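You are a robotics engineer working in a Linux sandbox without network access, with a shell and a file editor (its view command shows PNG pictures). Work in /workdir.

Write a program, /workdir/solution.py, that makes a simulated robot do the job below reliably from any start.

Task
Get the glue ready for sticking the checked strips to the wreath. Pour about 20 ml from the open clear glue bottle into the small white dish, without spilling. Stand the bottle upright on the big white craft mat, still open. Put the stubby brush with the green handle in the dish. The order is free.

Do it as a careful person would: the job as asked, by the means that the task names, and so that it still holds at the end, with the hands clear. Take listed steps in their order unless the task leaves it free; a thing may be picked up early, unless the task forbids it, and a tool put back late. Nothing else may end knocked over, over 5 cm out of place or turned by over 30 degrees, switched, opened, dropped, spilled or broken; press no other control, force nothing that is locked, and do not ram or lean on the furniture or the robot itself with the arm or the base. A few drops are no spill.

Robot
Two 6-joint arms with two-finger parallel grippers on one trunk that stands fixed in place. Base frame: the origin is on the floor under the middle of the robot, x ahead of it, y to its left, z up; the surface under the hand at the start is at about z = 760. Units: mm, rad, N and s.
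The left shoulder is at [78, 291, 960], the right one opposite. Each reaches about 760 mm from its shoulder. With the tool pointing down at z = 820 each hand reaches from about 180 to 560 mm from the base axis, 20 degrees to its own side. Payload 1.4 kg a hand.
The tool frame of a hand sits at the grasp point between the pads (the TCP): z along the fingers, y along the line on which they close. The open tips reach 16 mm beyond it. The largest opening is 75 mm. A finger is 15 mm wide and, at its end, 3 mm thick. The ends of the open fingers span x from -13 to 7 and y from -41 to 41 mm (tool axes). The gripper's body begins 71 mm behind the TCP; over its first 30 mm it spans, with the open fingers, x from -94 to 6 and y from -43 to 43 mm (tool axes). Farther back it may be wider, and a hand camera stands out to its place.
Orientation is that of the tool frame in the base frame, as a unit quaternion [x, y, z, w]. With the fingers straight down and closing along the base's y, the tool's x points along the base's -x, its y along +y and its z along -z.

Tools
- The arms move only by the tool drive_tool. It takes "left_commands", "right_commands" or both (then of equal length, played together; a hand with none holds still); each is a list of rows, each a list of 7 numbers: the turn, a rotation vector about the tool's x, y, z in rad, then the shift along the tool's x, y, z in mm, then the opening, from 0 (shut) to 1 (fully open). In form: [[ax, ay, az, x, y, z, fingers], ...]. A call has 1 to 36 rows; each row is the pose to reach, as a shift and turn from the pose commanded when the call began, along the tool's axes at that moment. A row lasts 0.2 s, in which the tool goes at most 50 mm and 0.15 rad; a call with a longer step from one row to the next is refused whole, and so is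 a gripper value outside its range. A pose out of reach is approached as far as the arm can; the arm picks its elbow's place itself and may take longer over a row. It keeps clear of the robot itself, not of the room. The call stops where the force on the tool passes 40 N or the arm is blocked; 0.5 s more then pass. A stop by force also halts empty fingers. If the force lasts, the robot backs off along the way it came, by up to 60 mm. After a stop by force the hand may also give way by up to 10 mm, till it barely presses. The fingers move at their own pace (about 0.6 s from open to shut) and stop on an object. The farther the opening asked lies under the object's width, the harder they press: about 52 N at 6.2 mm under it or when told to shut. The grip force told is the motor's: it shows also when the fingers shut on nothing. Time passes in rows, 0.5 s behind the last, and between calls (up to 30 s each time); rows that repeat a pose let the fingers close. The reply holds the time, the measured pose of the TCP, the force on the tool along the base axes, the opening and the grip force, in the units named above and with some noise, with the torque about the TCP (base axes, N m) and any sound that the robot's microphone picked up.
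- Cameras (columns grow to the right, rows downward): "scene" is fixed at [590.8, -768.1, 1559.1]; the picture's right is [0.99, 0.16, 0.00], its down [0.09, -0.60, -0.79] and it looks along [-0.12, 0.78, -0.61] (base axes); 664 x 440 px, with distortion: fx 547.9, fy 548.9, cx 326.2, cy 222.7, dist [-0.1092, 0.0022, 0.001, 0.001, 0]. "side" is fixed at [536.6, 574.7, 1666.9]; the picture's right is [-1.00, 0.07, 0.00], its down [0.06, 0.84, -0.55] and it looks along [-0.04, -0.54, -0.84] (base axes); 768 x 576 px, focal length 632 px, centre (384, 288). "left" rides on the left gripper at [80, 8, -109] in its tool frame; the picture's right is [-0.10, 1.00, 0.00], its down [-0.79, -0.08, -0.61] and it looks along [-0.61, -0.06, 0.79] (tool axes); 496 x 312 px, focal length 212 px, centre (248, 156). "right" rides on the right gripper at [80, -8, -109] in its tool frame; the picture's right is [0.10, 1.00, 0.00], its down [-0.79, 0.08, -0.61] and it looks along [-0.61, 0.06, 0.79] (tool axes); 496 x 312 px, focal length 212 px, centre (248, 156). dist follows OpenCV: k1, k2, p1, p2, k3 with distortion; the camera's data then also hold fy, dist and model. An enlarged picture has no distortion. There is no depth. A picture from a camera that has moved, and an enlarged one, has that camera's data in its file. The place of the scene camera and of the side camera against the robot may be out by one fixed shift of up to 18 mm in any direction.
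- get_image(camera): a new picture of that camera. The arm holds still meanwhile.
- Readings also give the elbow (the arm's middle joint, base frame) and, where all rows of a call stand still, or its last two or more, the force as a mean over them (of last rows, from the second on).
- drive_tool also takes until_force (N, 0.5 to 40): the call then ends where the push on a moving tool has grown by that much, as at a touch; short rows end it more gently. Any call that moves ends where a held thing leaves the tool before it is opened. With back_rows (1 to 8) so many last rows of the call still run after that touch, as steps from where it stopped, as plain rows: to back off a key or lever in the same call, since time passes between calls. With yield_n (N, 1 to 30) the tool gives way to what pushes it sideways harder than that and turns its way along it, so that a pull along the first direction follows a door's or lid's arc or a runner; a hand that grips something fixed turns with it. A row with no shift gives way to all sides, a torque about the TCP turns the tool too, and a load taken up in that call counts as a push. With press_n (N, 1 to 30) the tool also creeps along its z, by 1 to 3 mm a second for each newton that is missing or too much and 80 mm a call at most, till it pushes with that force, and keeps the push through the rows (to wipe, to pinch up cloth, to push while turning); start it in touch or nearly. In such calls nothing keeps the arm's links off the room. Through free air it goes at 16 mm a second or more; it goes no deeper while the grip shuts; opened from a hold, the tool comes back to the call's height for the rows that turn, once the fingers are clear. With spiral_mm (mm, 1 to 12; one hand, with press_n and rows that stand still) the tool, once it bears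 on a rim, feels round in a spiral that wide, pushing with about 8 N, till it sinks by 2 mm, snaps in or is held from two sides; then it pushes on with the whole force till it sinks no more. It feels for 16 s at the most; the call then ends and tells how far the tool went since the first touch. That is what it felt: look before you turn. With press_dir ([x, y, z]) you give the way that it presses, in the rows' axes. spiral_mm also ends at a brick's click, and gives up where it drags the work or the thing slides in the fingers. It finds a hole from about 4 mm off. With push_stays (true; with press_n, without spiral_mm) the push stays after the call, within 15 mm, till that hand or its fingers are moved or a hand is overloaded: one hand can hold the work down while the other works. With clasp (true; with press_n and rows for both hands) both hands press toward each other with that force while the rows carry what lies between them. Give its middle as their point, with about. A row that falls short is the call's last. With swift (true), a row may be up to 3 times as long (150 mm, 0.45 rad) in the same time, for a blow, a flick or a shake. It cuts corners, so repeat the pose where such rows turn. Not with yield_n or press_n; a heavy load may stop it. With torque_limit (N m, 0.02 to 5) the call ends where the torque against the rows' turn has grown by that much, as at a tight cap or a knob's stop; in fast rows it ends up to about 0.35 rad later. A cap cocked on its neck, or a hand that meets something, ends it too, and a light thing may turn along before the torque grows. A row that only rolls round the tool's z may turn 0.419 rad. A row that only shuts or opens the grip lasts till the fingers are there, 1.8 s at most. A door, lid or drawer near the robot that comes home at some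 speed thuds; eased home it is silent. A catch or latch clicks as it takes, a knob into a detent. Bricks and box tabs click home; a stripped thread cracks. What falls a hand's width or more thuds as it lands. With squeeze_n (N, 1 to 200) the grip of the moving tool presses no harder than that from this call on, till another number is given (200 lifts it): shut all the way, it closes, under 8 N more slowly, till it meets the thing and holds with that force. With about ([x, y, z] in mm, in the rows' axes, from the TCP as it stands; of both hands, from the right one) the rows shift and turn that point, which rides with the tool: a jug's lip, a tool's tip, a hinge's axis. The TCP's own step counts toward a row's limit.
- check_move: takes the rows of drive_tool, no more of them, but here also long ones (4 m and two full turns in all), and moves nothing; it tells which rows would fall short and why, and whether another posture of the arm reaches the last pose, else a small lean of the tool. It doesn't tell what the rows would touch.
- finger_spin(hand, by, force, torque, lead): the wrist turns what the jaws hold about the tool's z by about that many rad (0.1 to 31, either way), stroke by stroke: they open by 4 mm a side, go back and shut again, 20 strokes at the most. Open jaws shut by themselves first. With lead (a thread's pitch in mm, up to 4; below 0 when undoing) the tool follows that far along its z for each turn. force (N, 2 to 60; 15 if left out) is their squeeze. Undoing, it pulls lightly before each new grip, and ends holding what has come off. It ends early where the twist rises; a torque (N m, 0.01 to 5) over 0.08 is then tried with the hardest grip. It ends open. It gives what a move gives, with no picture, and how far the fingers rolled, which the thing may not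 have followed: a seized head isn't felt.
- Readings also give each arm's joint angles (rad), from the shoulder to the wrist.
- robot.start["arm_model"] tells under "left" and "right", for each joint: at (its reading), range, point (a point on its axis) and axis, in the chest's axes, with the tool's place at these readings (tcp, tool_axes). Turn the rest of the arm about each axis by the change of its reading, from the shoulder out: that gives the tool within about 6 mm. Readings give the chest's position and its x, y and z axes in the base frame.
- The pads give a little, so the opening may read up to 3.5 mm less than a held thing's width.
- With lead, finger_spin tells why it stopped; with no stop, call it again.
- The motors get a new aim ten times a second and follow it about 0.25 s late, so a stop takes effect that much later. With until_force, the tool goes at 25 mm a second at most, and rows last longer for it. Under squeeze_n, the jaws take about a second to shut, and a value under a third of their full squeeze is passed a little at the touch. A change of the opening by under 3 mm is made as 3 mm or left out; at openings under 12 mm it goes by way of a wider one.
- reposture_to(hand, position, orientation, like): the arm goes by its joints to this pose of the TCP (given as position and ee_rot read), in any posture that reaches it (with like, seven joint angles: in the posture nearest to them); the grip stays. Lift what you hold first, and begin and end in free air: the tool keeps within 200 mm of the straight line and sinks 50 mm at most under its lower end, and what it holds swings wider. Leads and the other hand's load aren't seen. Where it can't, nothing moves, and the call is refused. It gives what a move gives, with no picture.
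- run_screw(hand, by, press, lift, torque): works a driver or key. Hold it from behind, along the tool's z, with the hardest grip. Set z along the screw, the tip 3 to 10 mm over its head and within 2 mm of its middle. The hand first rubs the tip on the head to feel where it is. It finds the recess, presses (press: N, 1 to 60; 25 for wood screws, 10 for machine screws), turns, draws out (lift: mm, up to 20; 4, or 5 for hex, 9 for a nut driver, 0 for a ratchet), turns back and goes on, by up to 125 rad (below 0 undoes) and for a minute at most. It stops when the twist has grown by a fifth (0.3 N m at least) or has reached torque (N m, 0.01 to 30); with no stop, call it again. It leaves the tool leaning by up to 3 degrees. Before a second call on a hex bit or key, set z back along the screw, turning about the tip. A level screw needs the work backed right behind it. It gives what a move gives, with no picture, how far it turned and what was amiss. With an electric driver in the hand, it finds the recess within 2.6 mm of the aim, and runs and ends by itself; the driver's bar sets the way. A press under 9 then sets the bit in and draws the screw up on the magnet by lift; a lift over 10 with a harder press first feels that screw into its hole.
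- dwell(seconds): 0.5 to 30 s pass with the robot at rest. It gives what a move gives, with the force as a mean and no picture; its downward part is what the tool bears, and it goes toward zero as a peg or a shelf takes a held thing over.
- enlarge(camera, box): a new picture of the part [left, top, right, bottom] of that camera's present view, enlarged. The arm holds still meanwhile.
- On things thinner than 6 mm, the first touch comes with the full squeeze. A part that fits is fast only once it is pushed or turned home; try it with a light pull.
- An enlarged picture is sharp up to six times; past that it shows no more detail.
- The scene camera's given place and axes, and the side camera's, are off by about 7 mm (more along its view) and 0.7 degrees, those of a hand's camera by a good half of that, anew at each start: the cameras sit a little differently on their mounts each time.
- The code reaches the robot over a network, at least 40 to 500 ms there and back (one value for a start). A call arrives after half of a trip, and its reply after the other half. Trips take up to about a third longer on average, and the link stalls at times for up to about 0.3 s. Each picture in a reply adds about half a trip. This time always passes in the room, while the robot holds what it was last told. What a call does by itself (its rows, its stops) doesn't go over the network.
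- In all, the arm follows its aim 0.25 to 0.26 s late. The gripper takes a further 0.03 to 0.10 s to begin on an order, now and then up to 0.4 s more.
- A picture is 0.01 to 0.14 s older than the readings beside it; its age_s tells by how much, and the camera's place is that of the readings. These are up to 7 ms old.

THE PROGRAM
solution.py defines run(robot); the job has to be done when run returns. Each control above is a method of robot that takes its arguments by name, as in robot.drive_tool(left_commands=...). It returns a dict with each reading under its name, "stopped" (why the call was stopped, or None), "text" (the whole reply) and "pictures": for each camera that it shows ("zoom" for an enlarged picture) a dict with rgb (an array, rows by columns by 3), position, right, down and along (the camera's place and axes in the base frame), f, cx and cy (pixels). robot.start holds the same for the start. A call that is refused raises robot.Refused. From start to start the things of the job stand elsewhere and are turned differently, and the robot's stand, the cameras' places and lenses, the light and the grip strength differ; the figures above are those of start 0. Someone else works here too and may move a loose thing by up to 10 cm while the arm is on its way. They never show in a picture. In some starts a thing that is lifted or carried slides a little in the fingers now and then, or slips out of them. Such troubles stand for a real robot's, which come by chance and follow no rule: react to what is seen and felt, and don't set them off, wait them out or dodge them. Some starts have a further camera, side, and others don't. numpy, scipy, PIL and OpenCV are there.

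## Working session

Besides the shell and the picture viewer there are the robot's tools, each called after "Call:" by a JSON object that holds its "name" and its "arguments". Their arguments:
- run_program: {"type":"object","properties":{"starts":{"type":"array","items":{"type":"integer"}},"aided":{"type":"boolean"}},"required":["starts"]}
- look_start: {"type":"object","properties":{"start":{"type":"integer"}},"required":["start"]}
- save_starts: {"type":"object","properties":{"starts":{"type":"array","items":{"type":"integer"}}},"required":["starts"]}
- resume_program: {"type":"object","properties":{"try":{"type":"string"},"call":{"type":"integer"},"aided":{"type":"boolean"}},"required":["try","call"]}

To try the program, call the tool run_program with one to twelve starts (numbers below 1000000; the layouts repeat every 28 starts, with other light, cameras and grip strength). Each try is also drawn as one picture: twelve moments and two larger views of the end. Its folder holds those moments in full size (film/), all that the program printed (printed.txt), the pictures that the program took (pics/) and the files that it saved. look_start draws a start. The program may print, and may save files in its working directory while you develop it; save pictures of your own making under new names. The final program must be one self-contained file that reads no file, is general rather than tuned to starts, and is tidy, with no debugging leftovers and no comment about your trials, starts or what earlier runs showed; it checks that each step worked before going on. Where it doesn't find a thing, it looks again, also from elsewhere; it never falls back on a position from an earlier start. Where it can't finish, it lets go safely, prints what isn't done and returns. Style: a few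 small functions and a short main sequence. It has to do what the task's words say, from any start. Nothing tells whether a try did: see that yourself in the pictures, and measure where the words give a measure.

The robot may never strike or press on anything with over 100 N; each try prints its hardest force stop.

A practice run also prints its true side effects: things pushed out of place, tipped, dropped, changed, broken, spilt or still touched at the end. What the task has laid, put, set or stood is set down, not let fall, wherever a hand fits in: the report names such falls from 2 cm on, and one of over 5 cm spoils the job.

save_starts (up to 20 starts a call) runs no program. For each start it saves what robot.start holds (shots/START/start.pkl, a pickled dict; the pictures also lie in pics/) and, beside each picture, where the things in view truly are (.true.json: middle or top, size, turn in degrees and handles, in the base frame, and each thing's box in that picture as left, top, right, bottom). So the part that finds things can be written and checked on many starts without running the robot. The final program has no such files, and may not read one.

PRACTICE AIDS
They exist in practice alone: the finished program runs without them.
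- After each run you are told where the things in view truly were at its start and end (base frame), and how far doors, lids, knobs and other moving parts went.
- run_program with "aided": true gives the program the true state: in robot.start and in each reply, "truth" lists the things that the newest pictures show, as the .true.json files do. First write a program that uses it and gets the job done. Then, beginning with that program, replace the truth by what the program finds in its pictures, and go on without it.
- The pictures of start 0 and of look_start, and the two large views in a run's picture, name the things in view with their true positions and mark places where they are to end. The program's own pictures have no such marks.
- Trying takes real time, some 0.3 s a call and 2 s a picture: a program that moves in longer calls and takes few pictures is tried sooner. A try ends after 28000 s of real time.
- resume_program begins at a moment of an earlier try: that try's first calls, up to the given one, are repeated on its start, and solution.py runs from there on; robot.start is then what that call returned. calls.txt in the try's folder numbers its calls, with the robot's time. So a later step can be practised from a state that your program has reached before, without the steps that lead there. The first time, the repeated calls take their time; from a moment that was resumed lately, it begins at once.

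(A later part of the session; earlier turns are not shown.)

```bash
cd /workdir && cat src/d_steps.py
```

```text
# ---------------------------------------------------------------- the bottle

HEADINGS = np.arange(0, 360, 7.5)
POURING_HOLDS = [(at(66 * Z) @ turn(Y, 90 + pitch) @ turn(Z, 180), abs(pitch - 48) / 6) for pitch in (42, 46, 50, 54, 58)]
MOVING_HOLDS = [(at(height * Z) @ turn(Y, 90 + pitch), 2)
                for pitch, height in ((20, 78), (26, 76), (33, 72), (42, 68), (72, 70), (90, 70), (108, 70))]
POURS = mesh(HEADINGS, [-40, -20, 0, 20, 40], [0, 10])
POUR_COSTS = np.abs(POURS[:, 1]) / 12 + POURS[:, 2] / 2
ENTRY_TILT, REST_TILT, FIRST_TILT, STEEPEST = 40, 66, 76, 112
ML_PER_DEGREE = 4.3


def standing_ways(hold):
    """For each heading the tool hovering, before, on and lifting a standing bottle."""
    before = hold @ at(-65 * Z)
    camera_below = hold[2, 0] < -.5
    hovering = at(70 * Z) @ hold @ at(-130 * Z) @ turn(Y, 14) if camera_below else at(75 * Z) @ before
    return turn(Z, HEADINGS)[:, None] @ np.array([hovering, before, hold, at(60 * Z) @ hold])


def pouring(pours, tilts):
    """The bottle in the dish's frame, mouth over the dish, for each pour (heading, skew, shortfall) and tilt."""
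    heading, skew, shortfall = pours.T[..., None]
    tilts = np.asarray(tilts, float)
    sin, cos = np.sin(np.radians(tilts)), np.cos(np.radians(tilts))
    height = np.maximum(68 + 37 * np.maximum(cos, 0), np.interp(tilts, [40, 60], [68, 34]) + BOTTLE_RADIUS * sin + BOTTLE_HEIGHT * cos)
    mouth = (np.interp(tilts, [40, 66, 76], [0, 8, 4]) - shortfall)[..., None] * X + height[:, None] * Z
    return turn(Z, heading) @ at(mouth) @ turn(Y, tilts) @ turn(Z, -skew) @ at(-BOTTLE_HEIGHT * Z)


def pouring_ways(hold):
    return pouring(POURS, [ENTRY_TILT, 60, 80, 98]) @ hold


def free_spots(bench, on_mat):
    """Bare places on the chart to stand the bottle, on the mat or else near the dish, and the mm to spare at each."""
    spots = (GROUND[::7, ::7] if on_mat else GROUND[::14, ::14]).reshape(-1, 3)
    room = np.minimum(look_up(bench.obstacles['clutter'][0], spots) + 8, look_up(bench.obstacles['caps'][0], spots))
    inside = (MAT_SIZE / 2 - np.abs(carry(inv(bench.things['mat']), spots)[:, :2])).min(1)
    from_dish = norm(spots - origin(bench.things['dish']), axis=1)
    room = np.min([room, from_dish - 45, inside if on_mat else np.minimum(np.abs(inside), 350 - from_dish)], 0)
    return at(spots[room > 42]), (room[room > 42] - 38) * .7


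def standing_ease(bench, arm, hold, spots):
    """The ease for each spot and heading."""
    return bench.ease(arm, at(bench.offset) @ spots[:, None, None] @ standing_ways(hold), hand_balls(WIDE_OPEN)).min(2)


def best_spots(bench, arm, hold, spots, room):
    return liking(np.minimum(standing_ease(bench, arm, hold, spots).max(1), room))


def plan_bottle(bench, pour):
    """Chooses arm and hold; with them a spot to move the bottle to first, if the job can't be done from where it is."""
    bottle, mat = bench.things['bottle'][None], free_spots(bench, True)
    options = [(arm, hold, cost) for arm in bench.arms for hold, cost in POURING_HOLDS + MOVING_HOLDS]
    costs = np.array([cost for _, _, cost in options])
    taking = np.array([best_spots(bench, arm, hold, bottle, 99)[0] for arm, hold, _ in options])
    finishing = np.full(len(options), -99.)
    for k, (arm, hold, _) in enumerate(options):
        camera_above = hold[2, 0] > .5
        if camera_above or not pour:
            finishing[k] = best_spots(bench, arm, hold, *mat).max(initial=-99)
        if camera_above and pour:
            ease = bench.ease(arm, bench.place('dish') @ pouring_ways(hold), loaded_hand('bottle', hold)).min(1)
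            finishing[k] = min(finishing[k], (liking(ease) - POUR_COSTS).max() + 5)
    direct = np.minimum(taking, finishing) - costs
    if direct.max() < 8:
        spots, room = free_spots(bench, False)
        standing = np.array([best_spots(bench, arm, hold, spots, room) for arm, hold, _ in options])
        onward = (np.minimum(standing, finishing[:, None]) - costs[:, None]).max(0)
        moving = np.minimum(np.minimum(standing, onward), taking[:, None]) + (standing + onward) / 10 - 3
        if moving.max(initial=-99) > direct.max() + 4:
            k, spot = np.unravel_index(moving.argmax(), moving.shape)
            return *options[k][:2], spots[[spot]]
    return *options[direct.argmax()][:2], None


def check_hold(arm, picture, reach=9):
    """Corrects the hold if the picture shows that the bottle sits otherwise in the fingers, and tells whether it did."""
    expected = arm.pose @ inv(arm.hold)
    frame, score = locate(picture, bottle_outline, expected, (12, 8, reach), 7)
    slid = score > .6 and norm((origin(inv(expected) @ frame @ at(BOTTLE_HEIGHT * Z)) - BOTTLE_HEIGHT * Z) * [1, 1, .6]) > 3
    if slid:
        arm.hold = inv(frame) @ arm.pose
    return slid


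def take_bottle(bench, arm, hold):
    ways = standing_ways(hold)
    _, before, grasp, _ = ways[bench.hover(arm, 'bottle', ways, hand_balls(WIDE_OPEN))]
    for height in 40, 0:
        arm.glide(at(height * Z) @ bench.place('bottle') @ before)
        bench.sight(arm, 'bottle', 24)
    arm.glide(bench.place('bottle') @ before)
    arm.settle(bench.place('bottle') @ grasp, 4)
    arm.grip('bottle', hold)
    check_hold(arm, arm.look(), 22)
    arm.glide(at(65 * Z) @ arm.here(), 8)


def set_bottle_down(bench, arm, spots, room):
    """Stands the bottle on the easiest of the spots, and sees it upright there before leaving."""
    ease, room = liking(standing_ease(bench, arm, arm.hold, spots)), liking(room)[:, None]
    if ease.max(initial=-99) < -12:
        raise Trouble('no place for the bottle is within reach')
    spot, heading = np.unravel_index((np.minimum(ease, room) + (ease + room) / 4).argmax(), ease.shape)
    bench.things['bottle'] = spots[spot]
    bench.travel(arm, bench.place('bottle') @ standing_ways(arm.hold)[heading, 3])
    check_hold(arm, arm.look())
    hovering, before, grasp, _ = bench.place('bottle') @ standing_ways(arm.hold)[heading]
    arm.glide(at(30 * Z) @ grasp, 8)
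    arm.touch_down(70)
    arm.open()
    landing = at(origin(arm.pose) - origin(grasp))
    bench.offset = bench.offset + origin(landing)
    arm.glide(landing @ before, 8)
    arm.glide(landing @ hovering)
    bench.sight(arm, 'bottle', 24)


def fetch_bottle(bench, pour):
    """Finds the bottle, moves it within reach if need be, and takes it; gives the arm that holds it."""
    for _ in range(3):
        bench.survey('bottle', 'dish', 'mat')
        arm, hold, spot = plan_bottle(bench, pour)
        take_bottle(bench, arm, hold)
        if spot is None:
            return arm
        set_bottle_down(bench, arm, spot, np.zeros(1))
    raise Trouble('the bottle could not be brought within reach')


def tip_bottle(bench, arm, pour, tilts):
    return (bench.place('dish') @ pouring(pour[None], tilts) @ arm.hold)[0]


def measure_glue(bench, picture, dish):
    """The ml in the dish: by how much of its floor is white at first, and then by the level."""
    whiteness, volume = gauge(picture, dish)
    if not np.isfinite(whiteness + volume):
        raise Trouble("the dish's floor is out of sight")
    if bench.dry_floor is None:
        bench.dry_floor = whiteness
    wet = np.clip((whiteness - bench.dry_floor - .04) / .35, 0, 1)
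    return max(volume, 4 * wet) if wet > .3 or bench.poured > 4 else 4 * wet


def further_tilt(gain, lacking):
    """Degrees to add for the next dip. A dip gives about a 36th of the square of the ml that lie above the lip."""
    wanted = min(lacking, 1 + lacking / 2.5, 5)
    return (gain + min(6 * (np.sqrt(wanted) - np.sqrt(gain)), .75 * lacking)) / ML_PER_DEGREE


def pour_glue(bench):
    """Tips the bottle over the dish in short dips, and measures the glue in the dish after each."""
    arm = fetch_bottle(bench, True)
    pour = POURS[bench.hover(arm, 'dish', pouring_ways(arm.hold), arm.body(), POUR_COSTS)]
    arm.glide(tip_bottle(bench, arm, pour, [ENTRY_TILT])[0])
    arm.follow(tip_bottle(bench, arm, pour, np.linspace(ENTRY_TILT, REST_TILT, 99)), 18)
    picture, dish = bench.sight(arm, 'dish', 24)
    check_hold(arm, picture)
    tilt, bench.poured = FIRST_TILT, measure_glue(bench, picture, dish)
    for _ in range(40):
        if bench.poured > PORTION - 1.3 or tilt > STEEPEST:
            break
        dip = np.r_[np.linspace(REST_TILT, tilt, 9)[1:], [tilt] * 15, np.linspace(tilt, REST_TILT - 4, 9)[1:], REST_TILT]
        if not arm.play(tip_bottle(bench, arm, pour, dip)):
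            raise Trouble('the pour was held up')
        picture, dish = bench.sight(arm, 'dish', 24)
        gain = max(measure_glue(bench, picture, dish) - bench.poured, 0)
        bench.poured += gain
        tilt += further_tilt(gain, max(PORTION - bench.poured, 0)) - 3 * check_hold(arm, picture)
    arm.follow(tip_bottle(bench, arm, pour, np.linspace(REST_TILT, ENTRY_TILT, 99)), 18)
    if bench.poured < PORTION - 3:
        raise Trouble(f'only {bench.poured:.0f} ml came out')


def bottle_is_on_mat(bench):
    bench.survey('bottle', 'dish', 'mat')
    foot = origin(inv(bench.things['mat']) @ bench.things['bottle'])
    return (MAT_SIZE / 2 - np.abs(foot[:2])).min() > BOTTLE_RADIUS + 4


def stand_bottle(bench):
    """Stands the bottle on the mat, and checks from outside that all of its foot is on it."""
    arm = next((arm for arm in bench.arms if arm.held == 'bottle'), None)
    if arm or not bottle_is_on_mat(bench):
        set_bottle_down(bench, arm or fetch_bottle(bench, False), *free_spots(bench, True))
        if not bottle_is_on_mat(bench):
            raise Trouble('the bottle is not on the mat')


# ---------------------------------------------------------------- the brush

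BRUSH_OPENING = 50.
PINCHES = mesh([-20, 0, 20], [-14, -7, 0, 7, 14], [55, 70, 85, 100, 115], [0, 180])
BRUSH_HOLDS = (at([-4.5, 0, 8]) @ turn(Z, PINCHES[:, 0]) @ turn(X, PINCHES[:, 1]) @ turn(Y, 90 + PINCHES[:, 2])
               @ turn(Z, PINCHES[:, 3]) @ at([2, 0, -10]))
BRUSH_COSTS = np.abs(PINCHES[:, :3] - [0, 0, 85]) @ [.3, .6, .08]
BRUSH_WAYS = lifted(BRUSH_HOLDS, 135, 45, 0)
DRAWS = mesh([0, 14, 28, 42], HEADINGS[::3], [10, 25, 40], [0, 90, 180, 270])
PRESSING = at(np.outer(DRAWS[:, 0], X) + 14 * Z) @ turn(Z, DRAWS[:, 1])
DRAWN = PRESSING @ at(-80 * X)
DRAW_WAYS = (np.stack([PRESSING @ at([-40, 0, 125]), PRESSING @ at([-10, 0, 45]), PRESSING, DRAWN], 1)
             @ (turn(Y, 180 - DRAWS[:, 2]) @ turn(Z, DRAWS[:, 3]) @ at(-16 * Z))[:, None])
DRAW_COSTS = DRAWS @ [.15, 0, .1, 0]
BRUSH_IN_DISH = turn(Z, HEADINGS) @ at([17, 0, 6]) @ turn(Y, 34) @ at(-52 * X)


def aligned(hold):
    """The hold once the shutting fingers have turned the brush square to them."""
    return turn(Z, np.degrees(np.arctan(hold[0, 1] / hold[1, 1]))) @ hold


def survey_brush(bench):
    bench.survey('brush', 'dish', 'bottle')
    for name, radius, top in ('bottle', BOTTLE_RADIUS + 10, BOTTLE_HEIGHT), ('dish', DISH_RADIUS, DISH_HEIGHT):
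        bench.obstacles[name] = norm(GROUND - origin(bench.things[name]), axis=-1) - radius, top


def draw_brush_out(bench):
    """Presses on the brush with shut fingertips and draws it away from the crossbar."""
    ends, body = origin(bench.things['brush'] @ DRAWN), hand_balls(0)
    room = [look_up(bench.obstacles[name][0], ends) for name in ('dish', 'bottle', 'caps')]
    costs = DRAW_COSTS - (np.minimum(np.min(room, 0), 65) + np.minimum(from_crossbar(ends + bench.offset + 60 * Z), 110)) / 2
    arm = max(bench.arms, key=lambda arm: (bench.rate(arm, 'brush', DRAW_WAYS, body)[1] - costs).max())
    arm.opening = 0
    way = DRAW_WAYS[bench.hover(arm, 'brush', DRAW_WAYS, body, costs)]
    arm.glide(bench.place('brush') @ way[1])
    bench.sight(arm, 'brush', 24)
    _, _, pressing, drawn = bench.place('brush') @ way
    arm.settle(at(25 * Z) @ pressing, 3)
    arm.touch_down(60)
    stroke = between(arm.here(), at(origin(drawn) - origin(pressing)) @ arm.here())
    arm.play(paced(stroke, 5), press_n=4, press_dir=(-Z @ arm.aim[:3, :3]).tolist())
    arm.glide(at(40 * Z) @ arm.here())


def plan_brush(bench, arm):
    """How good this arm's best hold on the brush is, and what each hold costs by the time it is in the dish."""
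    laying = [bench.ease(arm, bench.place('dish') @ lifted(BRUSH_IN_DISH @ aligned(hold), 70, 0), hand_balls(40)).min(1).max()
              for hold in BRUSH_HOLDS]
    costs = BRUSH_COSTS + np.maximum(8 - np.array(laying), 0)
    return (bench.rate(arm, 'brush', BRUSH_WAYS, hand_balls(BRUSH_OPENING))[1] - costs).max(), arm, costs


def take_brush(bench):
    """Finds the brush, feels for the table on both sides of its handle, and lifts it; gives the arm that holds it."""
    survey_brush(bench)
    if from_crossbar(origin(bench.place('brush')) + 60 * Z) < 65:
        draw_brush_out(bench)
        survey_brush(bench)
    _, arm, costs = max((plan_brush(bench, arm) for arm in bench.arms), key=lambda plan: plan[0])
    arm.opening = BRUSH_OPENING
    hold = BRUSH_HOLDS[bench.hover(arm, 'brush', BRUSH_WAYS, arm.body(), costs)]
    arm.glide(at(45 * Z) @ bench.place('brush') @ hold)
    bench.sight(arm, 'brush', 24)
    arm.settle(at(28 * Z) @ bench.place('brush') @ hold, 2.5)
    arm.touch_down(65)
    height = (origin(arm.pose) - origin(bench.place('brush') @ hold))[2]
    bench.offset[2] += height + 2 - BRUSH_OPENING / 2 * abs(hold[2, 1])
    arm.glide(at(3 * Z) @ arm.here())
    bench.sight(arm, 'brush', 16)
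    arm.settle(at((origin(arm.pose) - origin(bench.place('brush') @ hold)) * Z) @ bench.place('brush') @ hold, 4)
    arm.grip('brush', aligned(hold))
    arm.glide(at(65 * Z) @ arm.here(), 8)
    return arm


def lay_brush(bench, arm):
    """Lays the brush in the dish, bristles in the glue and handle on the rim."""
    ways = lifted(BRUSH_IN_DISH @ arm.hold, 70, 0)
    _, lying = ways[bench.hover(arm, 'dish', ways, hand_balls(40))]
    arm.glide(bench.viewpoint(arm, 'dish', at(40 * Z) @ bench.place('dish') @ lying))
    bench.sight(arm, 'dish', 24)
    bench.lookout = arm, at(100 * Z) @ bench.place('dish') @ lying
    arm.settle(at(36 * Z) @ bench.place('dish') @ lying, 4)
    arm.glide(at(14 * Z) @ bench.place('dish') @ lying, 6)
    arm.settle(at(3 * Z) @ bench.place('dish') @ lying, 3, 4)
    arm.open(BRUSH_OPENING)
    arm.glide(at(45 * Z) @ arm.here(), 6)
    arm.rise(160)


def brush_is_in_dish(bench):
    """Whether the handle shows within the dish's rim, seen from above."""
    arm, above = bench.lookout
    bench.travel(arm, bench.viewpoint(arm, 'dish', above))
    picture, dish = arm.look(), bench.place('dish')
    frame, score = locate(picture, dish_outline, dish, (40, 40, 8), 4)
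    rim = origin((frame if score > .7 else dish) @ at(DISH_HEIGHT * Z))
    teal = GROUND[brush_colours(picture, rim[2] - TABLE)[0]]
    return (norm((teal - rim)[:, :2], axis=1) < DISH_RADIUS - 4).sum() * CELL ** 2 > 120


def put_brush(bench):
    if not (bench.lookout and brush_is_in_dish(bench)):
        bench.lookout = None
        lay_brush(bench, take_brush(bench))
        if not brush_is_in_dish(bench):
            raise Trouble('the brush is not in the dish')
```

```bash
cd /workdir && cat src/c_arm.py
```

```text
# ---------------------------------------------------------------- the arms and what they have seen

GRIP_WIDTHS = {'bottle': (34, 50), 'brush': (8, 36)}
THING_BALLS = {'bottle': np.array([[0, 0, 20, 23], [0, 0, 50, 23], [0, 0, 80, 22], [0, 0, 106, 12]]),
               'brush': np.array([[-8, 0, 7, 14], [18, 0, 7, 14], [42, 0, 7, 14]]),
               'dish': np.c_[DISH_RADIUS * bearing(np.arange(12) * np.pi / 6) + DISH_HEIGHT * Z, np.ones(12)]}


def loaded_hand(name, hold):
    thing = THING_BALLS[name]
    return np.vstack([hand_balls(GRIP_WIDTHS[name][1] - 5), np.c_[carry(inv(hold), thing[:, :3]), thing[:, 3]]])


def liking(ease):
    """More ease is better, but ever less so."""
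    return np.minimum(ease, 25 * np.tanh(ease / 25))


class Arm:
    """One arm: its measured pose, the pose it was last told, what it holds, and the poses it could not reach."""

    def __init__(self, robot, side):
        self.robot, self.side = robot, side
        self.opening, self.held, self.hold, self.taken_at, self.balks = WIDE_OPEN, None, None, None, []
        self.read(robot.start)
        self.aim, picture = self.pose, robot.start['pictures'][side]
        self.camera = {**picture, 'position': origin(inv(self.pose) @ at(picture['position'])),
                       **{axis: picture[axis] @ self.pose[:3, :3] for axis in ('right', 'down', 'along')}}

    def read(self, reply):
        self.pose = at(reply[f'{self.side}_position'])
        self.pose[:3, :3] = Rotation.from_quat(reply[f'{self.side}_ee_rot']).as_matrix()
        self.width = reply[f'{self.side}_gripper_width']

    def here(self):
        """The measured place with the told axes; starting every move from it takes out the sag."""
        return at(origin(self.pose) - origin(self.aim)) @ self.aim

    def play(self, poses, **options):
        """Drives through the poses in one call, and tells whether the last was reached."""
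        steps = inv(self.here()) @ poses
        rows = np.c_[Rotation.from_matrix(steps[:, :3, :3]).as_rotvec(), origin(steps), [self.opening / WIDE_OPEN] * len(steps)]
        reply = self.robot.drive_tool(**{f'{self.side}_commands': rows.tolist()}, **options)
        self.read(reply)
        miss, limited = inv(poses[-1]) @ self.pose, 'out of reach' in reply['text']
        astray = Rotation.from_matrix(miss[:3, :3]).magnitude() > np.radians(4) and not limited
        self.aim = self.pose if 'until_force' not in options and (reply['stopped'] or astray) else poses[-1]
        if self.held and self.width < GRIP_WIDTHS[self.held][0]:
            name, self.held = self.held, None
            raise Trouble(f'the {name} left the fingers')
        arrived = not reply['stopped'] and norm(origin(miss)) < (16 if limited else 50)
        if limited and not arrived and not reply['stopped']:
            self.balks.append(poses[-1])
        return arrived

    def follow(self, path, stride):
        poses = paced(path, stride)
        for part in np.array_split(poses, len(poses) // 25 + 1):
            if not self.play(part):
                raise Trouble(f'the {self.side} arm was held up')

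    def glide(self, goal, stride=15):
        self.follow(between(self.here(), goal), stride)

    def settle(self, goal, tolerance, stride=10):
        """Goes straight to the goal and nudges the tool till the readings agree."""
        for _ in range(4):
            self.glide(goal, stride)
            if norm(origin(self.pose) - origin(goal)) < tolerance:
                return

    def rise(self, height):
        """Lifts a lower tool straight up to this height over the table, as far as the arm can."""
        lack = TABLE + height - origin(self.pose)[2]
        if lack > 20:
            self.play(paced(between(self.here(), at(lack * Z) @ self.here()), 12))

    def touch_down(self, depth):
        """Lowers the tool, by this depth at most, till it bears on something twice at the same height."""
        start, sunk = self.here(), -99
        for force in 6, 9, 9, 11, 13, 15, 17:
            self.play(paced(between(self.here(), at(-max(depth, sunk + 45) * Z) @ start), 4), until_force=force)
            before, sunk = sunk, (origin(start) - origin(self.pose))[2]
            if sunk > depth:
                break
            if sunk < before + 2.5 and (sunk > 8 or force > 12):
                return
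        raise Trouble('nothing was felt under the hand')

    def open(self, opening=WIDE_OPEN):
        self.opening, self.held = opening, None
        self.play(self.here()[None])

    def grip(self, name, hold):
        self.opening = 0
        self.play(self.here()[None], squeeze_n=25)
        narrowest, widest = GRIP_WIDTHS[name]
        if not narrowest < self.width < widest:
            raise Trouble(f'the fingers missed the {name}')
        self.held, self.hold, self.taken_at = name, hold, self.here() @ inv(hold)

    def look(self):
        return self.robot.get_image(camera=self.side)['pictures'][self.side]

    def body(self):
        """Balls that fill the hand and what it holds."""
        return loaded_hand(self.held, self.hold) if self.held else hand_balls(self.opening)


class Bench:
    """The robot and its chart of the table. The hands find the charted things shifted by the offset."""

    def __init__(self, robot):
        self.robot = robot
        self.arms = [Arm(robot, side) for side in SHOULDERS]
        self.things, self.obstacles, self.offset, self.eye = {}, {}, np.zeros(3), np.zeros(3)
        self.poured, self.dry_floor, self.lookout, self.misses = 0., None, None, 0

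    def place(self, name):
        return at(self.offset) @ self.things[name]

    def ease(self, arm, tools, body, floor=-50):
        """The mm that each tool pose leaves to the joints' limits, the robot, the table and what is on it."""
        joints, play = inverse(arm.side, tools)
        for balk in arm.balks:
            play = np.minimum(play, norm((tools - balk) @ [0, 0, 100, 1], axis=-1) - 30)
        within = play > 0
        if not within.any():
            return play - 20
        centres = np.hstack([carry(tools[within], body[:, :3]), forward(arm.side, joints[within])[1]])
        radii = np.r_[body[:, 3], 34, 40, 42, 34, 34, 45]
        fingertips, forearm = np.arange(len(radii)) < 4, np.arange(len(radii)) >= len(radii) - 3
        charted = centres - self.offset
        height = charted[..., 2] - TABLE
        gaps = [from_crossbar(centres) - 5 * fingertips, height - floor, height + 50 * fingertips]
        gaps += [norm((centres - shoulder)[..., :2], axis=-1) - 50 + 500 * forearm for shoulder in SHOULDERS.values()]
        for name, (distance, top) in self.obstacles.items():
            above = height - top + 70 * fingertips * (name == 'clutter')
            gaps.append(np.hypot(look_up(distance, charted), np.maximum(above, 0)))
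        gaps = np.vstack([(np.array(gaps) - radii).min(-1), 1.5 * play[within]])
        play = play - 20
        play[within] = -4 * np.logaddexp.reduce(-gaps / 4)
        return play

    def view(self, arm, name, tools):
        """The share of the thing that the hand camera would see from each tool pose."""
        marks, body = carry(inv(tools) @ self.place(name), THING_BALLS[name][:, :3]), arm.body()
        middle = np.array([arm.camera['cx'], arm.camera['cy']])
        seen = (np.abs(project(arm.camera, marks) - middle) < middle - 16).all(-1)
        for share in np.linspace(.3, 1, 20):
            points = arm.camera['position'] + share * (marks - arm.camera['position'])
            seen &= (norm(points[..., None, :] - body[:, :3], axis=-1) > body[:, 3]).all(-1)
            seen &= from_crossbar(carry(tools, points)) > 6
        return seen.mean(-1)

    def viewpoint(self, arm, name, near):
        """The tool pose round about this one that shows the thing best."""
        shifts = mesh(np.arange(-60, 61, 15), np.arange(-60, 61, 15), [0, 20])
        tools = at(shifts) @ near
        safety = 3 * np.minimum(self.ease(arm, tools, arm.body()), 10)
        return tools[(80 * self.view(arm, name, tools) + safety - norm(shifts, axis=1) / 3).argmax()]

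    def travel(self, arm, goal):
        """Takes the tool to the goal by the joints, bending the way round whatever is near."""
        share = np.linspace(0, 1, 241)[:, None, None]
        bulges = np.random.default_rng(0).normal(size=(500, 6)) * np.linspace(0, .7, 500)[:, None]
        start, end = inverse(arm.side, arm.here())[0], inverse(arm.side, goal)[0]
        ways = start + share * (end - start) + 4 * share * (1 - share) * bulges
        tools = forward(arm.side, ways[::10])[0]
        ease = self.ease(arm, tools, arm.body(), CAP_HEIGHT if arm.held else BOTTLE_HEIGHT)
        if arm.held == 'bottle':
            ease = np.minimum(ease, 3 * (58 - np.degrees(np.arccos(np.clip((tools @ inv(arm.hold))[..., 2, 2], -1, 1)))))
        slack = 100 * share[::10, 0]
        lack = (np.minimum(np.minimum(ease[0] + slack, ease[-1] + slack[::-1]), 30) - ease).max(0)
        best = (lack + 8 * norm(bulges, axis=1)).argmin()
        if lack[best] > 25:
            raise Trouble(f'the {arm.side} arm has no clear way')
        arm.follow(forward(arm.side, ways[:, best])[0], 25 if arm.held else 36)

    def park(self, arm):
        """Swings an empty arm up and back beside its shoulder, out of the cameras' sight."""
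        rest = forward(arm.side, np.array([1.9 * np.sign(SHOULDERS[arm.side][1]), -.2, 2, 1.15, 0, 0]))[0]
        if not arm.held and norm(origin(arm.pose) - origin(rest)) > 40:
            arm.rise(180)
            self.travel(arm, rest)

    def fixed_views(self):
        for arm in self.arms:
            self.park(arm)
        for camera in sorted({'scene', 'side'} & set(self.robot.start['pictures'])):
            yield self.robot.get_image(camera=camera)['pictures'][camera]

    def hand_views(self):
        for arm in self.arms:
            outward = np.sign(SHOULDERS[arm.side][1])
            for yaw in [] if arm.held else [.9, .2, -.5]:
                self.travel(arm, forward(arm.side, np.array([outward * yaw, .15, 1.35, 1.4, 0, 0]))[0])
                yield arm.look()
            self.park(arm)

    def survey(self, *names):
        """Finds the things and charts the table, with the hand cameras too if the fixed ones aren't sure."""
        pictures, frames, sureness, thorough = [], [], [], self.misses % 3 == 2
        for views in self.fixed_views, self.hand_views:
            for picture in views():
                found = [FINDERS[name][0](picture) for name in names]
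                pictures.append(picture)
                frames.append([frame for frame, _ in found])
                sureness.append([score / FINDERS[name][1] for name, (_, score) in zip(names, found)])
                if min(sureness[-1]) > 1.25 and not thorough:
                    break
            missing = [name for name, sure in zip(names, np.max(sureness, 0)) if sure < 1]
            if not missing and not thorough:
                break
        for arm in self.arms:
            self.park(arm)
        if missing:
            raise Trouble(f'the {missing[0]} was not found')
        main = np.min(sureness, 1).argmax()
        self.things = {name: frames[main if sureness[main][k] >= 1 else np.argmax(sureness, 0)[k]][k] for k, name in enumerate(names)}
        trusted = not self.misses and np.allclose(self.eye, pictures[main]['position'])
        self.offset, self.eye = SAG * Z + trusted * self.offset * (X + Y), pictures[main]['position']
        self.obstacles = {'clutter': (distance_from(find_clutter(pictures[main])), CLUTTER_HEIGHT)}
        self.chart_caps(pictures[main])

    def chart_caps(self, picture):
        caps = find_caps(picture)
        for name, middle, radius in ('bottle', 0, 25), ('dish', 0, 45), ('brush', 18, 38):
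            if name in self.things:
                caps &= norm(GROUND - origin(self.things[name] @ at(middle * X)), axis=-1) > radius
        known = self.obstacles.get('caps', (np.inf,))[0]
        self.obstacles['caps'] = np.minimum(known, distance_from(caps) - 5), CAP_HEIGHT

    def sight(self, arm, name, reach):
        """Finds a thing again with the hand camera; gives the picture and the thing's frame in it."""
        picture, expected = arm.look(), self.place(name)
        if name == 'brush':
            frame, score = find_brush(picture, self.offset[2])
        else:
            frame, score = locate(picture, bottle_outline if name == 'bottle' else dish_outline, expected, (reach, reach, 24), 7)
        least, anchor = {'bottle': (.55, PURPLE_BAND), 'dish': (.65, DISH_HEIGHT), 'brush': (.2, 0)}[name]
        if score < least or norm(origin(frame) - origin(expected)) > 1.5 * reach:
            self.misses += 1
            raise Trouble(f'the {name} is not where it was seen')
        shift = origin(frame @ at(anchor * Z)) - origin(expected @ at(anchor * Z))
        moved = shift * (X + Y) * (norm((self.offset + shift)[:2]) > 42)
        self.offset = self.offset + shift - moved
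        if name == 'bottle':
            self.offset[2] = np.clip(self.offset[2], SAG - 12, SAG + 16)
        self.things[name] = at(-self.offset) @ frame if name == 'brush' else at(moved) @ self.things[name]
        if not arm.held and reach > 40:
            self.chart_caps({**picture, 'position': picture['position'] - self.offset})
        return picture, frame

    def rate(self, arm, name, ways, body):
        """The ease and the merit of each way, given as a row of tool poses in the thing's frame."""
        tools = self.place(name) @ ways
        ease = self.ease(arm, tools, body).min(1)
        return ease, liking(ease) + 20 * self.view(arm, name, tools[:, :3]).mean(1)

    def hover(self, arm, name, ways, body, cost=0):
        """Takes the best way to its first pose and looks, till the choice stands; gives the way's number."""
        choice = None
        for _ in range(4):
            ease, merit = self.rate(arm, name, ways, body)
            merit -= cost
            if choice is not None and (ease[choice] > 12 or merit[choice] > merit.max() - 3):
                break
            choice = merit.argmax()
            self.travel(arm, self.viewpoint(arm, name, self.place(name) @ ways[choice, 0]))
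            self.sight(arm, name, 52)
        self.misses = 0
        if ease[choice] < -14:
            raise Trouble(f'the {name} is out of reach')
        return choice
```

```bash
cd /workdir && cat src/a_geometry.py src/b_vision.py
```

```text
"""Pours 20 ml of glue into the dish, stands the bottle on the mat and puts the brush in the dish.

Lengths are in mm. A pose is a 4 x 4 frame, and a hold is the tool's frame within a thing's frame.
"""
import cv2
import numpy as np
from numpy.linalg import inv, norm
from scipy import ndimage, optimize
from scipy.spatial.transform import Rotation

X, Y, Z = np.eye(3)
TABLE = 760.
PORTION = 20.
BOTTLE_RADIUS, BOTTLE_HEIGHT, PURPLE_BAND = 22.5, 116., 66.
BOTTLE_PROFILE = [82, 94, 98, 104.5, 107], [22.5, 19.6, 18, 12, 10.2]
DISH_RADIUS, DISH_HEIGHT = 37.3, 28.5
MAT_SIZE = np.array([638., 429.])
CLUTTER_HEIGHT, CAP_HEIGHT = 28., 38.

SHOULDERS = {'left': np.array([60., 300, 960]), 'right': np.array([60., -300, 960])}
UPPER_ARM, FOREARM, WRIST, ELBOW_OFFSET = 264., 252.2, 74., .2402
JOINT_RANGE = np.array([[-2.5, -1.536, .035, -1.536, -1.536, -2.059], [2.5, 2.059, 3.054, 1.536, 1.536, 2.059]])
CROSSBAR_MIDDLE, CROSSBAR_HALF = np.array([45., 0, 827]), np.array([115., 436, 37])
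WIDE_OPEN, SAG = 75., 6.


class Trouble(Exception):
    """A step did not work."""


# ---------------------------------------------------------------- frames and kinematics

def at(position):
    """Frames that only shift."""
    frame = np.tile(np.eye(4), np.shape(position)[:-1] + (1, 1))
    frame[..., :3, 3] = position
    return frame


def turn(axis, degrees):
    """Frames that only turn."""
    frame = np.tile(np.eye(4), (np.size(degrees), 1, 1))
    frame[:, :3, :3] = Rotation.from_rotvec(np.outer(np.radians(degrees), axis)).as_matrix()
    return frame.reshape(np.shape(degrees) + (4, 4))


def origin(frame):
    return frame[..., :3, 3]


def carry(frame, points):
    """Points of a frame in the coordinates that the frame is given in."""
    return points @ np.swapaxes(frame[..., :3, :3], -1, -2) + origin(frame)[..., None, :]


def lifted(poses, *heights):
    """Each of the poses at each of the heights above it."""
    return at(np.outer(heights, Z)) @ poses[..., None, :, :]


def bearing(angle):
    return np.stack([np.cos(angle), np.sin(angle), np.zeros_like(angle)], -1)


def mesh(*axes):
    """Every combination of the values, one to a row."""
    return np.stack(np.meshgrid(*axes, indexing='ij'), -1).reshape(-1, len(axes))


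def inverse(side, tool):
    """Joint angles for tool poses, and the play left to the limits (mm of reach, 0.01 rad of a joint)."""
    x, y, z = (tool[..., :3, k] for k in range(3))
    hand = origin(tool) - 166.3 * z - 44 * x - SHOULDERS[side]
    yaw = np.arctan2(hand[..., 1], hand[..., 0])
    out = bearing(yaw)
    swing = np.arcsin(np.clip(z[..., 1] * out[..., 0] - z[..., 0] * out[..., 1], -1, 1))
    dip = (np.arctan2(-z[..., 2], (z * out).sum(-1)) + 2) % (2 * np.pi) - 2
    ahead = norm(hand[..., :2], axis=-1) - 20 - WRIST * np.cos(dip)
    above = hand[..., 2] + WRIST * np.sin(dip)
    span = np.hypot(ahead, above)
    bend = np.arccos(np.clip((span ** 2 - UPPER_ARM ** 2 - FOREARM ** 2) / (2 * UPPER_ARM * FOREARM), -1, 1))
    lift = np.arctan2(ahead, above) - np.arctan2(FOREARM * np.sin(bend), UPPER_ARM + FOREARM * np.cos(bend))
    under = -np.sin(dip)[..., None] * out - np.cos(dip)[..., None] * Z
    roll = np.arctan2(-(y * under).sum(-1), (x * under).sum(-1))
    elbow = bend + ELBOW_OFFSET
    joints = np.stack([yaw, lift, elbow, dip + np.pi / 2 - lift - elbow, swing, roll], -1)
    play = 100 * np.minimum(joints - JOINT_RANGE[0], JOINT_RANGE[1] - joints).min(-1)
    return joints, np.minimum(play, UPPER_ARM + FOREARM - span)


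def forward(side, joints):
    """Tool poses for joint angles, and the middles of six balls round the elbow, forearm and wrist."""
    yaw, lift, bend, flex, swing, roll = np.moveaxis(joints, -1, 0)
    out = bearing(yaw)

    def link(lean):
        return np.sin(lean)[..., None] * out + np.cos(lean)[..., None] * Z

    elbow = SHOULDERS[side] + 20 * out + UPPER_ARM * link(lift)
    wrist = elbow + FOREARM * link(lift + bend - ELBOW_OFFSET)
    lean = lift + bend + flex
    hand = wrist + WRIST * link(lean)
    tool = (at(hand) @ turn(Z, np.degrees(yaw)) @ turn(Y, np.degrees(lean)) @ turn(X, -np.degrees(swing))
            @ turn(Z, np.degrees(roll)) @ at([44, 0, 166.3]))
    forearm = [wrist + share * (elbow - wrist) for share in (0, .3, .65, 1)]
    return tool, np.stack([hand, hand + 58 * link(lean - np.pi / 2), *forearm], -2)


def hand_balls(opening):
    """Rows of x, y, z and radius that fill the hand, the four at the fingertips first."""
    finger = np.array([[-3, 3, 10, 7], [-5, 8, -12, 13], [-8, 13, -45, 17], [-35, 10, -40, 16],
                       [-65, 9, -52, 13], [-90, 9, -52, 12]]) + [0, opening / 2, 0, 0]
    half = np.vstack([finger, [[-15, 27, -82, 26], [-72, 27, -82, 26]]])
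    middle = [[-44, 0, -115, 34], [25, 0, -113, 12], [55, 0, -113, 12], [86, 0, -118, 21]]
    return np.vstack([np.hstack([half, half * [1, -1, 1, 1]]).reshape(-1, 4), middle])


def from_crossbar(points):
    """How far points are from the bar that carries the robot's shoulders."""
    return norm(np.maximum(np.abs(points - CROSSBAR_MIDDLE) - CROSSBAR_HALF, 0), axis=-1)


def between(start, goal):
    """Close-set poses along the straight way."""
    share = np.linspace(0, 1, 200)
    twist = Rotation.from_matrix(start[:3, :3].T @ goal[:3, :3]).as_rotvec()
    return at(share[:, None] * (origin(goal) - origin(start))) @ start @ turn(twist, np.degrees(share))


def paced(path, stride):
    """Thins close-set poses to steps of at most this many mm, with a radian counting as 350."""
    steps = inv(path[:-1]) @ path[1:]
    length = np.cumsum(np.maximum(norm(origin(steps), axis=1), 350 * Rotation.from_matrix(steps[:, :3, :3]).magnitude()))
    marks = np.linspace(0, length[-1], int(length[-1] / stride) + 2)[1:]
    return path[1:][np.searchsorted(length, marks - 1e-9)]


# ---------------------------------------------------------------- pictures

CELL = 2.
GROUND = mesh(np.arange(-100, 1100, CELL), np.arange(-1000, 1000, CELL), [TABLE]).reshape(600, 1000, 3)


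def blur(image, sigma):
    return cv2.GaussianBlur(image, (0, 0), sigma)


def project(picture, points):
    """Column and row of points in a picture."""
    rays = points - picture['position']
    depth = np.maximum(rays @ picture['along'], 1)
    x, y = rays @ picture['right'] / depth, rays @ picture['down'] / depth
    k1, k2 = picture.get('dist', (0, 0))[:2]
    square = np.minimum(x * x + y * y, 2)
    bulge = 1 + k1 * square + k2 * square ** 2
    return np.stack([picture['cx'] - .5 + picture['f'] * x * bulge,
                     picture['cy'] - .5 + picture.get('fy', picture['f']) * y * bulge], -1)


def sample(image, pixels):
    """The image's values at pixels given as column and row; not a number outside it."""
    count = pixels.size // 2
    block = np.resize(pixels.astype(np.float32), (count // 1024 + 1, 1024, 2))
    values = cv2.remap(image, block, None, cv2.INTER_LINEAR, borderValue=(np.nan,) * 4)
    return values.reshape(-1, *image.shape[2:])[:count].reshape(pixels.shape[:-1] + image.shape[2:])


def shades(picture, sigma=.7):
    """Lightness, greenness and warmth as logarithms, so that light and colour cast only add a constant."""
    red, green, blue = np.moveaxis(np.log(blur(picture['rgb'].astype(np.float32), sigma) + 12), -1, 0)
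    return np.dstack([(red + green + blue) / 3, green - (red + blue) / 2, red - blue])


def edges(picture, sigma):
    """Edge directions as doubled angles, faint edges counting nearly as much as strong ones; and purple lines on white."""
    light, green, warm = cv2.split(shades(picture, max(.6, sigma / 2)))
    slopes = [cv2.Sobel(layer, cv2.CV_32F, 1, 0) + 1j * cv2.Sobel(layer, cv2.CV_32F, 0, 1)
              for layer in (light / 8, blur(green, sigma) * 3 / 8)]
    doubled, energy = sum(s * s for s in slopes), sum(np.abs(s) ** 2 for s in slopes)
    scale = np.sqrt(blur(energy, sigma) * blur(energy, 3 * sigma)) + (.012 / max(1, sigma / 1.2)) ** 2
    gaudy = np.maximum(np.maximum(green - np.median(green), np.abs(warm - np.median(warm)) / 3) - .12, 0)
    purple = blur(np.clip((blur(green - 3 * gaudy, 3 * sigma) - green) * 12, -.5, 1), sigma)
    return np.dstack([blur(doubled.real, sigma) / scale, blur(doubled.imag, sigma) / scale, purple])


def arc(radius, height, span, count, weight=1.):
    """Radius, height, angle from the viewer and weight of points on a level arc, as the outlines give them."""
    return radius, height, np.radians(span) * (2 * np.arange(count) + 1 - count) / count, weight


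def dish_outline(away, above):
    return [arc(DISH_RADIUS, DISH_HEIGHT, 180, 36)]


def bottle_outline(away, above):
    """What shows of the bottle from so far away and above; from overhead it is rings, with no further ring outside."""
    def brim(angle, weight=1., beyond=0):
        lean, leans = np.arctan2(22 - away * np.cos(angle), above - 90), [-.01, .01, .22, .26, .32, .7, .8]
        return (np.interp(lean, leans, [22, 22.5, 22.5, 19.6, 18.6, 18, 12]) + beyond,
                np.interp(lean, leans, [1.5, 82, 82, 94, 97, 98, 104.5]), angle, weight)

    def sides(heights):
        radius, upper, lower = (np.interp(heights + step, *BOTTLE_PROFILE) for step in (0, .5, -.5))
        graze = np.arccos(np.clip((radius + (upper - lower) * (above - heights)) / away, -1, 1))
        return [(radius, heights, graze, 1.), (radius, heights, -graze, 1.)]

    steepness = np.median((above - 90) / np.maximum(away, 1))
    if steepness > 2.3:
        around = np.arange(28) * np.pi / 14
        return [brim(around, 2), brim(around[::2], -1.3, 1.9), brim(around[1::2], -1.3, 3.1),
                arc(10.2, BOTTLE_HEIGHT, 180, 20, 1.5), arc(9.2, 106, 180, 10)]
    shoulder = [brim(np.radians(np.linspace(100, 260, 17)))] if steepness > .33 else sides(np.linspace(86, 113, 8))
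    return [*shoulder, *sides(np.linspace(8, 80, 7)), arc(22.6, PURPLE_BAND, 80, 14), arc(21.5, 1.5, 70, 6),
            arc(10.2, BOTTLE_HEIGHT, 180, 10)]


def likeness(picture, field, outline, frames):
    """How well a round thing's outline lies on the picture's edges, for each of its frames."""
    eye = np.einsum('nji,nj->ni', frames[:, :3, :3], picture['position'] - origin(frames))
    away = norm(eye[:, :2], axis=1, keepdims=True)
    parts = [np.broadcast_arrays(*part, away)[:4] for part in outline(away, eye[:, 2:])]
    radius, height, angle, weight = np.concatenate(parts, -1)
    angle = angle + np.arctan2(eye[:, 1:2], eye[:, :1])
    pixels, further = (project(picture, carry(frames, radius[..., None] * bearing(angle + step) + height[..., None] * Z))
                       for step in (0, .002))
    along = weight * np.exp(2j * np.angle((further - pixels) @ [1, 1j]))
    match = (sample(field, pixels) * np.stack([-along.real, -along.imag, 2 * (height == PURPLE_BAND)], -1)).sum(-1)
    return np.nansum(match, 1) / np.maximum(np.isfinite(match).sum(1), .6 * match.shape[1])


def locate(picture, outline, guess, reach, lean=0.):
    """The best frame of a round thing within reach (x, y, z) and lean (degrees) of the guess, and its likeness."""
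    middle = at(np.concatenate([np.ravel(part[1]) for part in outline(*np.full((2, 1, 1), 200.))]).mean() * Z)
    scale = picture['f'] / norm(origin(guess @ middle) - picture['position'])
    limits, random = np.r_[reach, lean, lean] + 1e-9, np.random.default_rng(0)

    def frames(steps):
        frame = at(steps[:, :3])
        frame[:, :3, :3] = Rotation.from_rotvec(np.c_[steps[:, 3:], 0 * steps[:, 0]], degrees=True).as_matrix()
        return guess @ middle @ frame @ inv(middle)

    def scores(steps, field):
        parts = np.array_split(steps.reshape(-1, 5), steps.size // 20000 + 1)
        fits = np.concatenate([likeness(picture, field, outline, frames(part)) for part in parts])
        return fits.reshape(steps.shape[:-1]) - (steps / limits) ** 2 @ [0, 0, .15, .05, .05]

    pitch = 4 if max(reach) > 30 else 2
    axes = [step * np.arange(-(half // step), half // step + 1) for half, step in zip(reach, (pitch, pitch, 4))]
    steps = mesh(*axes, [0.], [0.])
    coarse = scores(steps, edges(picture, max(1, .4 * pitch * scale))).reshape([len(axis) for axis in axes])
    best = steps[np.argsort(-np.where(coarse == ndimage.maximum_filter(coarse, 3), coarse, coarse - .1), None)[:24]]
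    for width, count in (1.1, 24), (.7, 8), (.45, 3):
        field = edges(picture, max(1, width * scale))
        for _ in range(6):
            tries = best[:count, None] + random.normal(size=(1000 // count, 5)) * 3 * width * random.random((1000 // count, 1)) ** 2
            tries = np.clip(np.hstack([best[:count, None], tries]), -limits, limits)
            fits = scores(tries, field)
            best = tries[np.arange(count), fits.argmax(1)][np.argsort(-fits.max(1))]
    return frames(best)[0], fits.max()


def top_view(picture, height):
    """The shades over GROUND at this height above it: zero for bare table, and -2 out of sight."""
    view = sample(shades(picture), project(picture, GROUND + height * Z))
    light, green = view[..., 0], ndimage.uniform_filter(np.nan_to_num(view[..., 1]), 7)
    near = (np.abs(GROUND[..., :2] - [450, 0]) < [250, 450]).all(-1) & np.isfinite(light)
    near = near if near.any() else np.isfinite(light)
    lit = near & (light > np.percentile(light[near], 90) - .6)
    bare = lit & (green < np.percentile(green[lit], 40))
    return cv2.split(np.nan_to_num(view - np.median(view[bare], axis=0), nan=-2))


def look_up(chart, points):
    """The values of a chart over GROUND under the points."""
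    cells = np.clip((points[..., :2] - GROUND[0, 0, :2]) / CELL + .5, 0, np.array(chart.shape) - 1).astype(int)
    return chart[cells[..., 0], cells[..., 1]]


def distance_from(mask):
    return CELL * np.minimum(cv2.distanceTransform((~mask).astype(np.uint8), cv2.DIST_L2, 5), 500)


def find_clutter(picture):
    """Where anything but smooth table or mat is seen, or nothing at all."""
    light, green, warm = top_view(picture, 2)
    rough = blur(np.abs(light - blur(light, 3)), 3)
    plain = (light > -1) & (np.abs(blur(green, 2)) < .09) & (np.abs(blur(warm, 2)) < .16)
    return ~plain | (rough > .012 + 2 * np.median(rough[plain]))


def find_caps(picture):
    """Where small white things stand on the table."""
    light, green, warm = top_view(picture, 10)
    white = blur(np.where(light > -.7, np.clip(green, -.01, .045), np.float32(.045)), 2.5)
    ring = np.abs(np.hypot(*np.ogrid[-16:17, -16:17]) - 15) < .5
    around = (cv2.dilate(white, ring.astype(np.uint8)) + 2 * cv2.filter2D(white, -1, ring / ring.sum())) / 3
    return (white - around > .02) & (blur(light, 2) > -.5) & (blur(np.abs(warm), 2) < .12)


def find_mat(picture):
    """The mat's frame, with x along its length, and how well a pale oblong of its size fits there."""
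    light, green, warm = top_view(picture, 2)
    green = blur(green, 2)
    plain = (light > -.6) & (np.abs(warm) < .25) & (np.abs(green) < .09)
    pale = np.where(plain, np.clip((green - .022) / .012, -1, 1), np.float32(0))[::2, ::2]
    ahead = np.float32((norm(GROUND[..., :2], axis=-1) < 900) & (GROUND[..., 0] > 400))[::2, ::2]
    size = (MAT_SIZE / 4).astype(int)
    best = 0, None
    for angle in range(0, 180, 2):
        warp = cv2.getRotationMatrix2D((250, 150), angle, 1) + [[0, 0, 0], [0, 0, 100]]
        turned = cv2.warpAffine(pale, warp, (500, 500))
        inner, whole, outer = (cv2.boxFilter(turned, -1, (size + rim).tolist(), normalize=False) for rim in (-16, 0, 16))
        fits = whole + 3 * (2 * whole - inner - outer)
        _, fit, _, cell = cv2.minMaxLoc(fits * cv2.warpAffine(ahead, warp, (500, 500)))
        column, row = (cv2.invertAffineTransform(warp) @ [*cell, 1]).round().astype(int)
        if fit > best[0]:
            best = fit, at(GROUND[2 * row, 2 * column]) @ turn(Z, 90 - angle)
    return best[1], best[0] / size.prod()


def brush_colours(picture, height):
    """Where the teal of the brush's handle is seen, and where the straw of its bristles."""
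    _, green, warm = top_view(picture, height)
    return (green > .13) & (warm < -.8 * green) & (warm > -2.4 * green), (warm > .06) & (warm + green > .19) & (warm < 3.5 * green)


def find_brush(picture, height=0.):
    """The brush's frame (under its handle, x toward the bristles) and how well its colours fit there."""
    teal, straw = brush_colours(picture, height + 7)
    blobs, straw = ndimage.label(teal)[0], GROUND[straw]
    best = None, 0
    for blob in np.flatnonzero(np.abs(np.bincount(blobs.ravel()) * CELL ** 2 - 1300) < 900):
        handle = GROUND[blobs == blob].mean(0)
        near = straw[np.abs(norm(straw - handle, axis=1) - 41) < 18] - handle
        gaps = norm(near - 39 * bearing(np.radians(np.arange(0, 360, 5)))[:, None], axis=-1)
        votes = ((gaps < 15).sum(1) - ((gaps > 24) & (gaps < 34)).sum(1) / 2) * CELL ** 2 / 700
        if votes.max() > best[1]:
            x, y, _ = near[gaps[votes.argmax()] < 24].mean(0)
            best = at(handle + height * Z) @ turn(Z, np.degrees(np.arctan2(y, x))), votes.max()
    return best


def find_bottle(picture):
    return locate(picture, bottle_outline, at([450, 0, TABLE]), (380, 600, 0))


def find_dish(picture):
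    return locate(picture, dish_outline, at([450, 0, TABLE]), (380, 600, 0))


FINDERS = {'bottle': (find_bottle, .5), 'dish': (find_dish, .8), 'mat': (find_mat, .5), 'brush': (find_brush, .4)}


def gauge(picture, dish):
    """How much whiter the dish's floor is than its wall, and the ml it holds if glue covers that floor."""
    way = np.arange(-20, 22, .25)
    depth = np.maximum(way, 0)
    radius = 23 + np.minimum(way, 0) + .52 * depth
    sight = origin(dish) - picture['position']
    spokes = bearing(np.arctan2(sight[1], sight[0]) + np.radians(np.arange(-80, 81, 2)))[:, None]
    points = carry(dish, radius[:, None] * spokes + (4.5 + depth[:, None]) * Z)
    white = sample(shades(picture), project(picture, points)) @ [1, 0, -3]
    steps = np.nan_to_num(white[:, :-12] - white[:, 12:])
    shore = np.median(way[6 + steps.argmax(1)][np.isfinite(white[:, -1])])
    volumes = np.cumsum(np.pi * radius ** 2 * np.gradient(depth)) / 1000
    return np.nanmean(white[:, way < -2]) - np.nanmedian(white[:, way > 17]), np.interp(shore, way, volumes)
```

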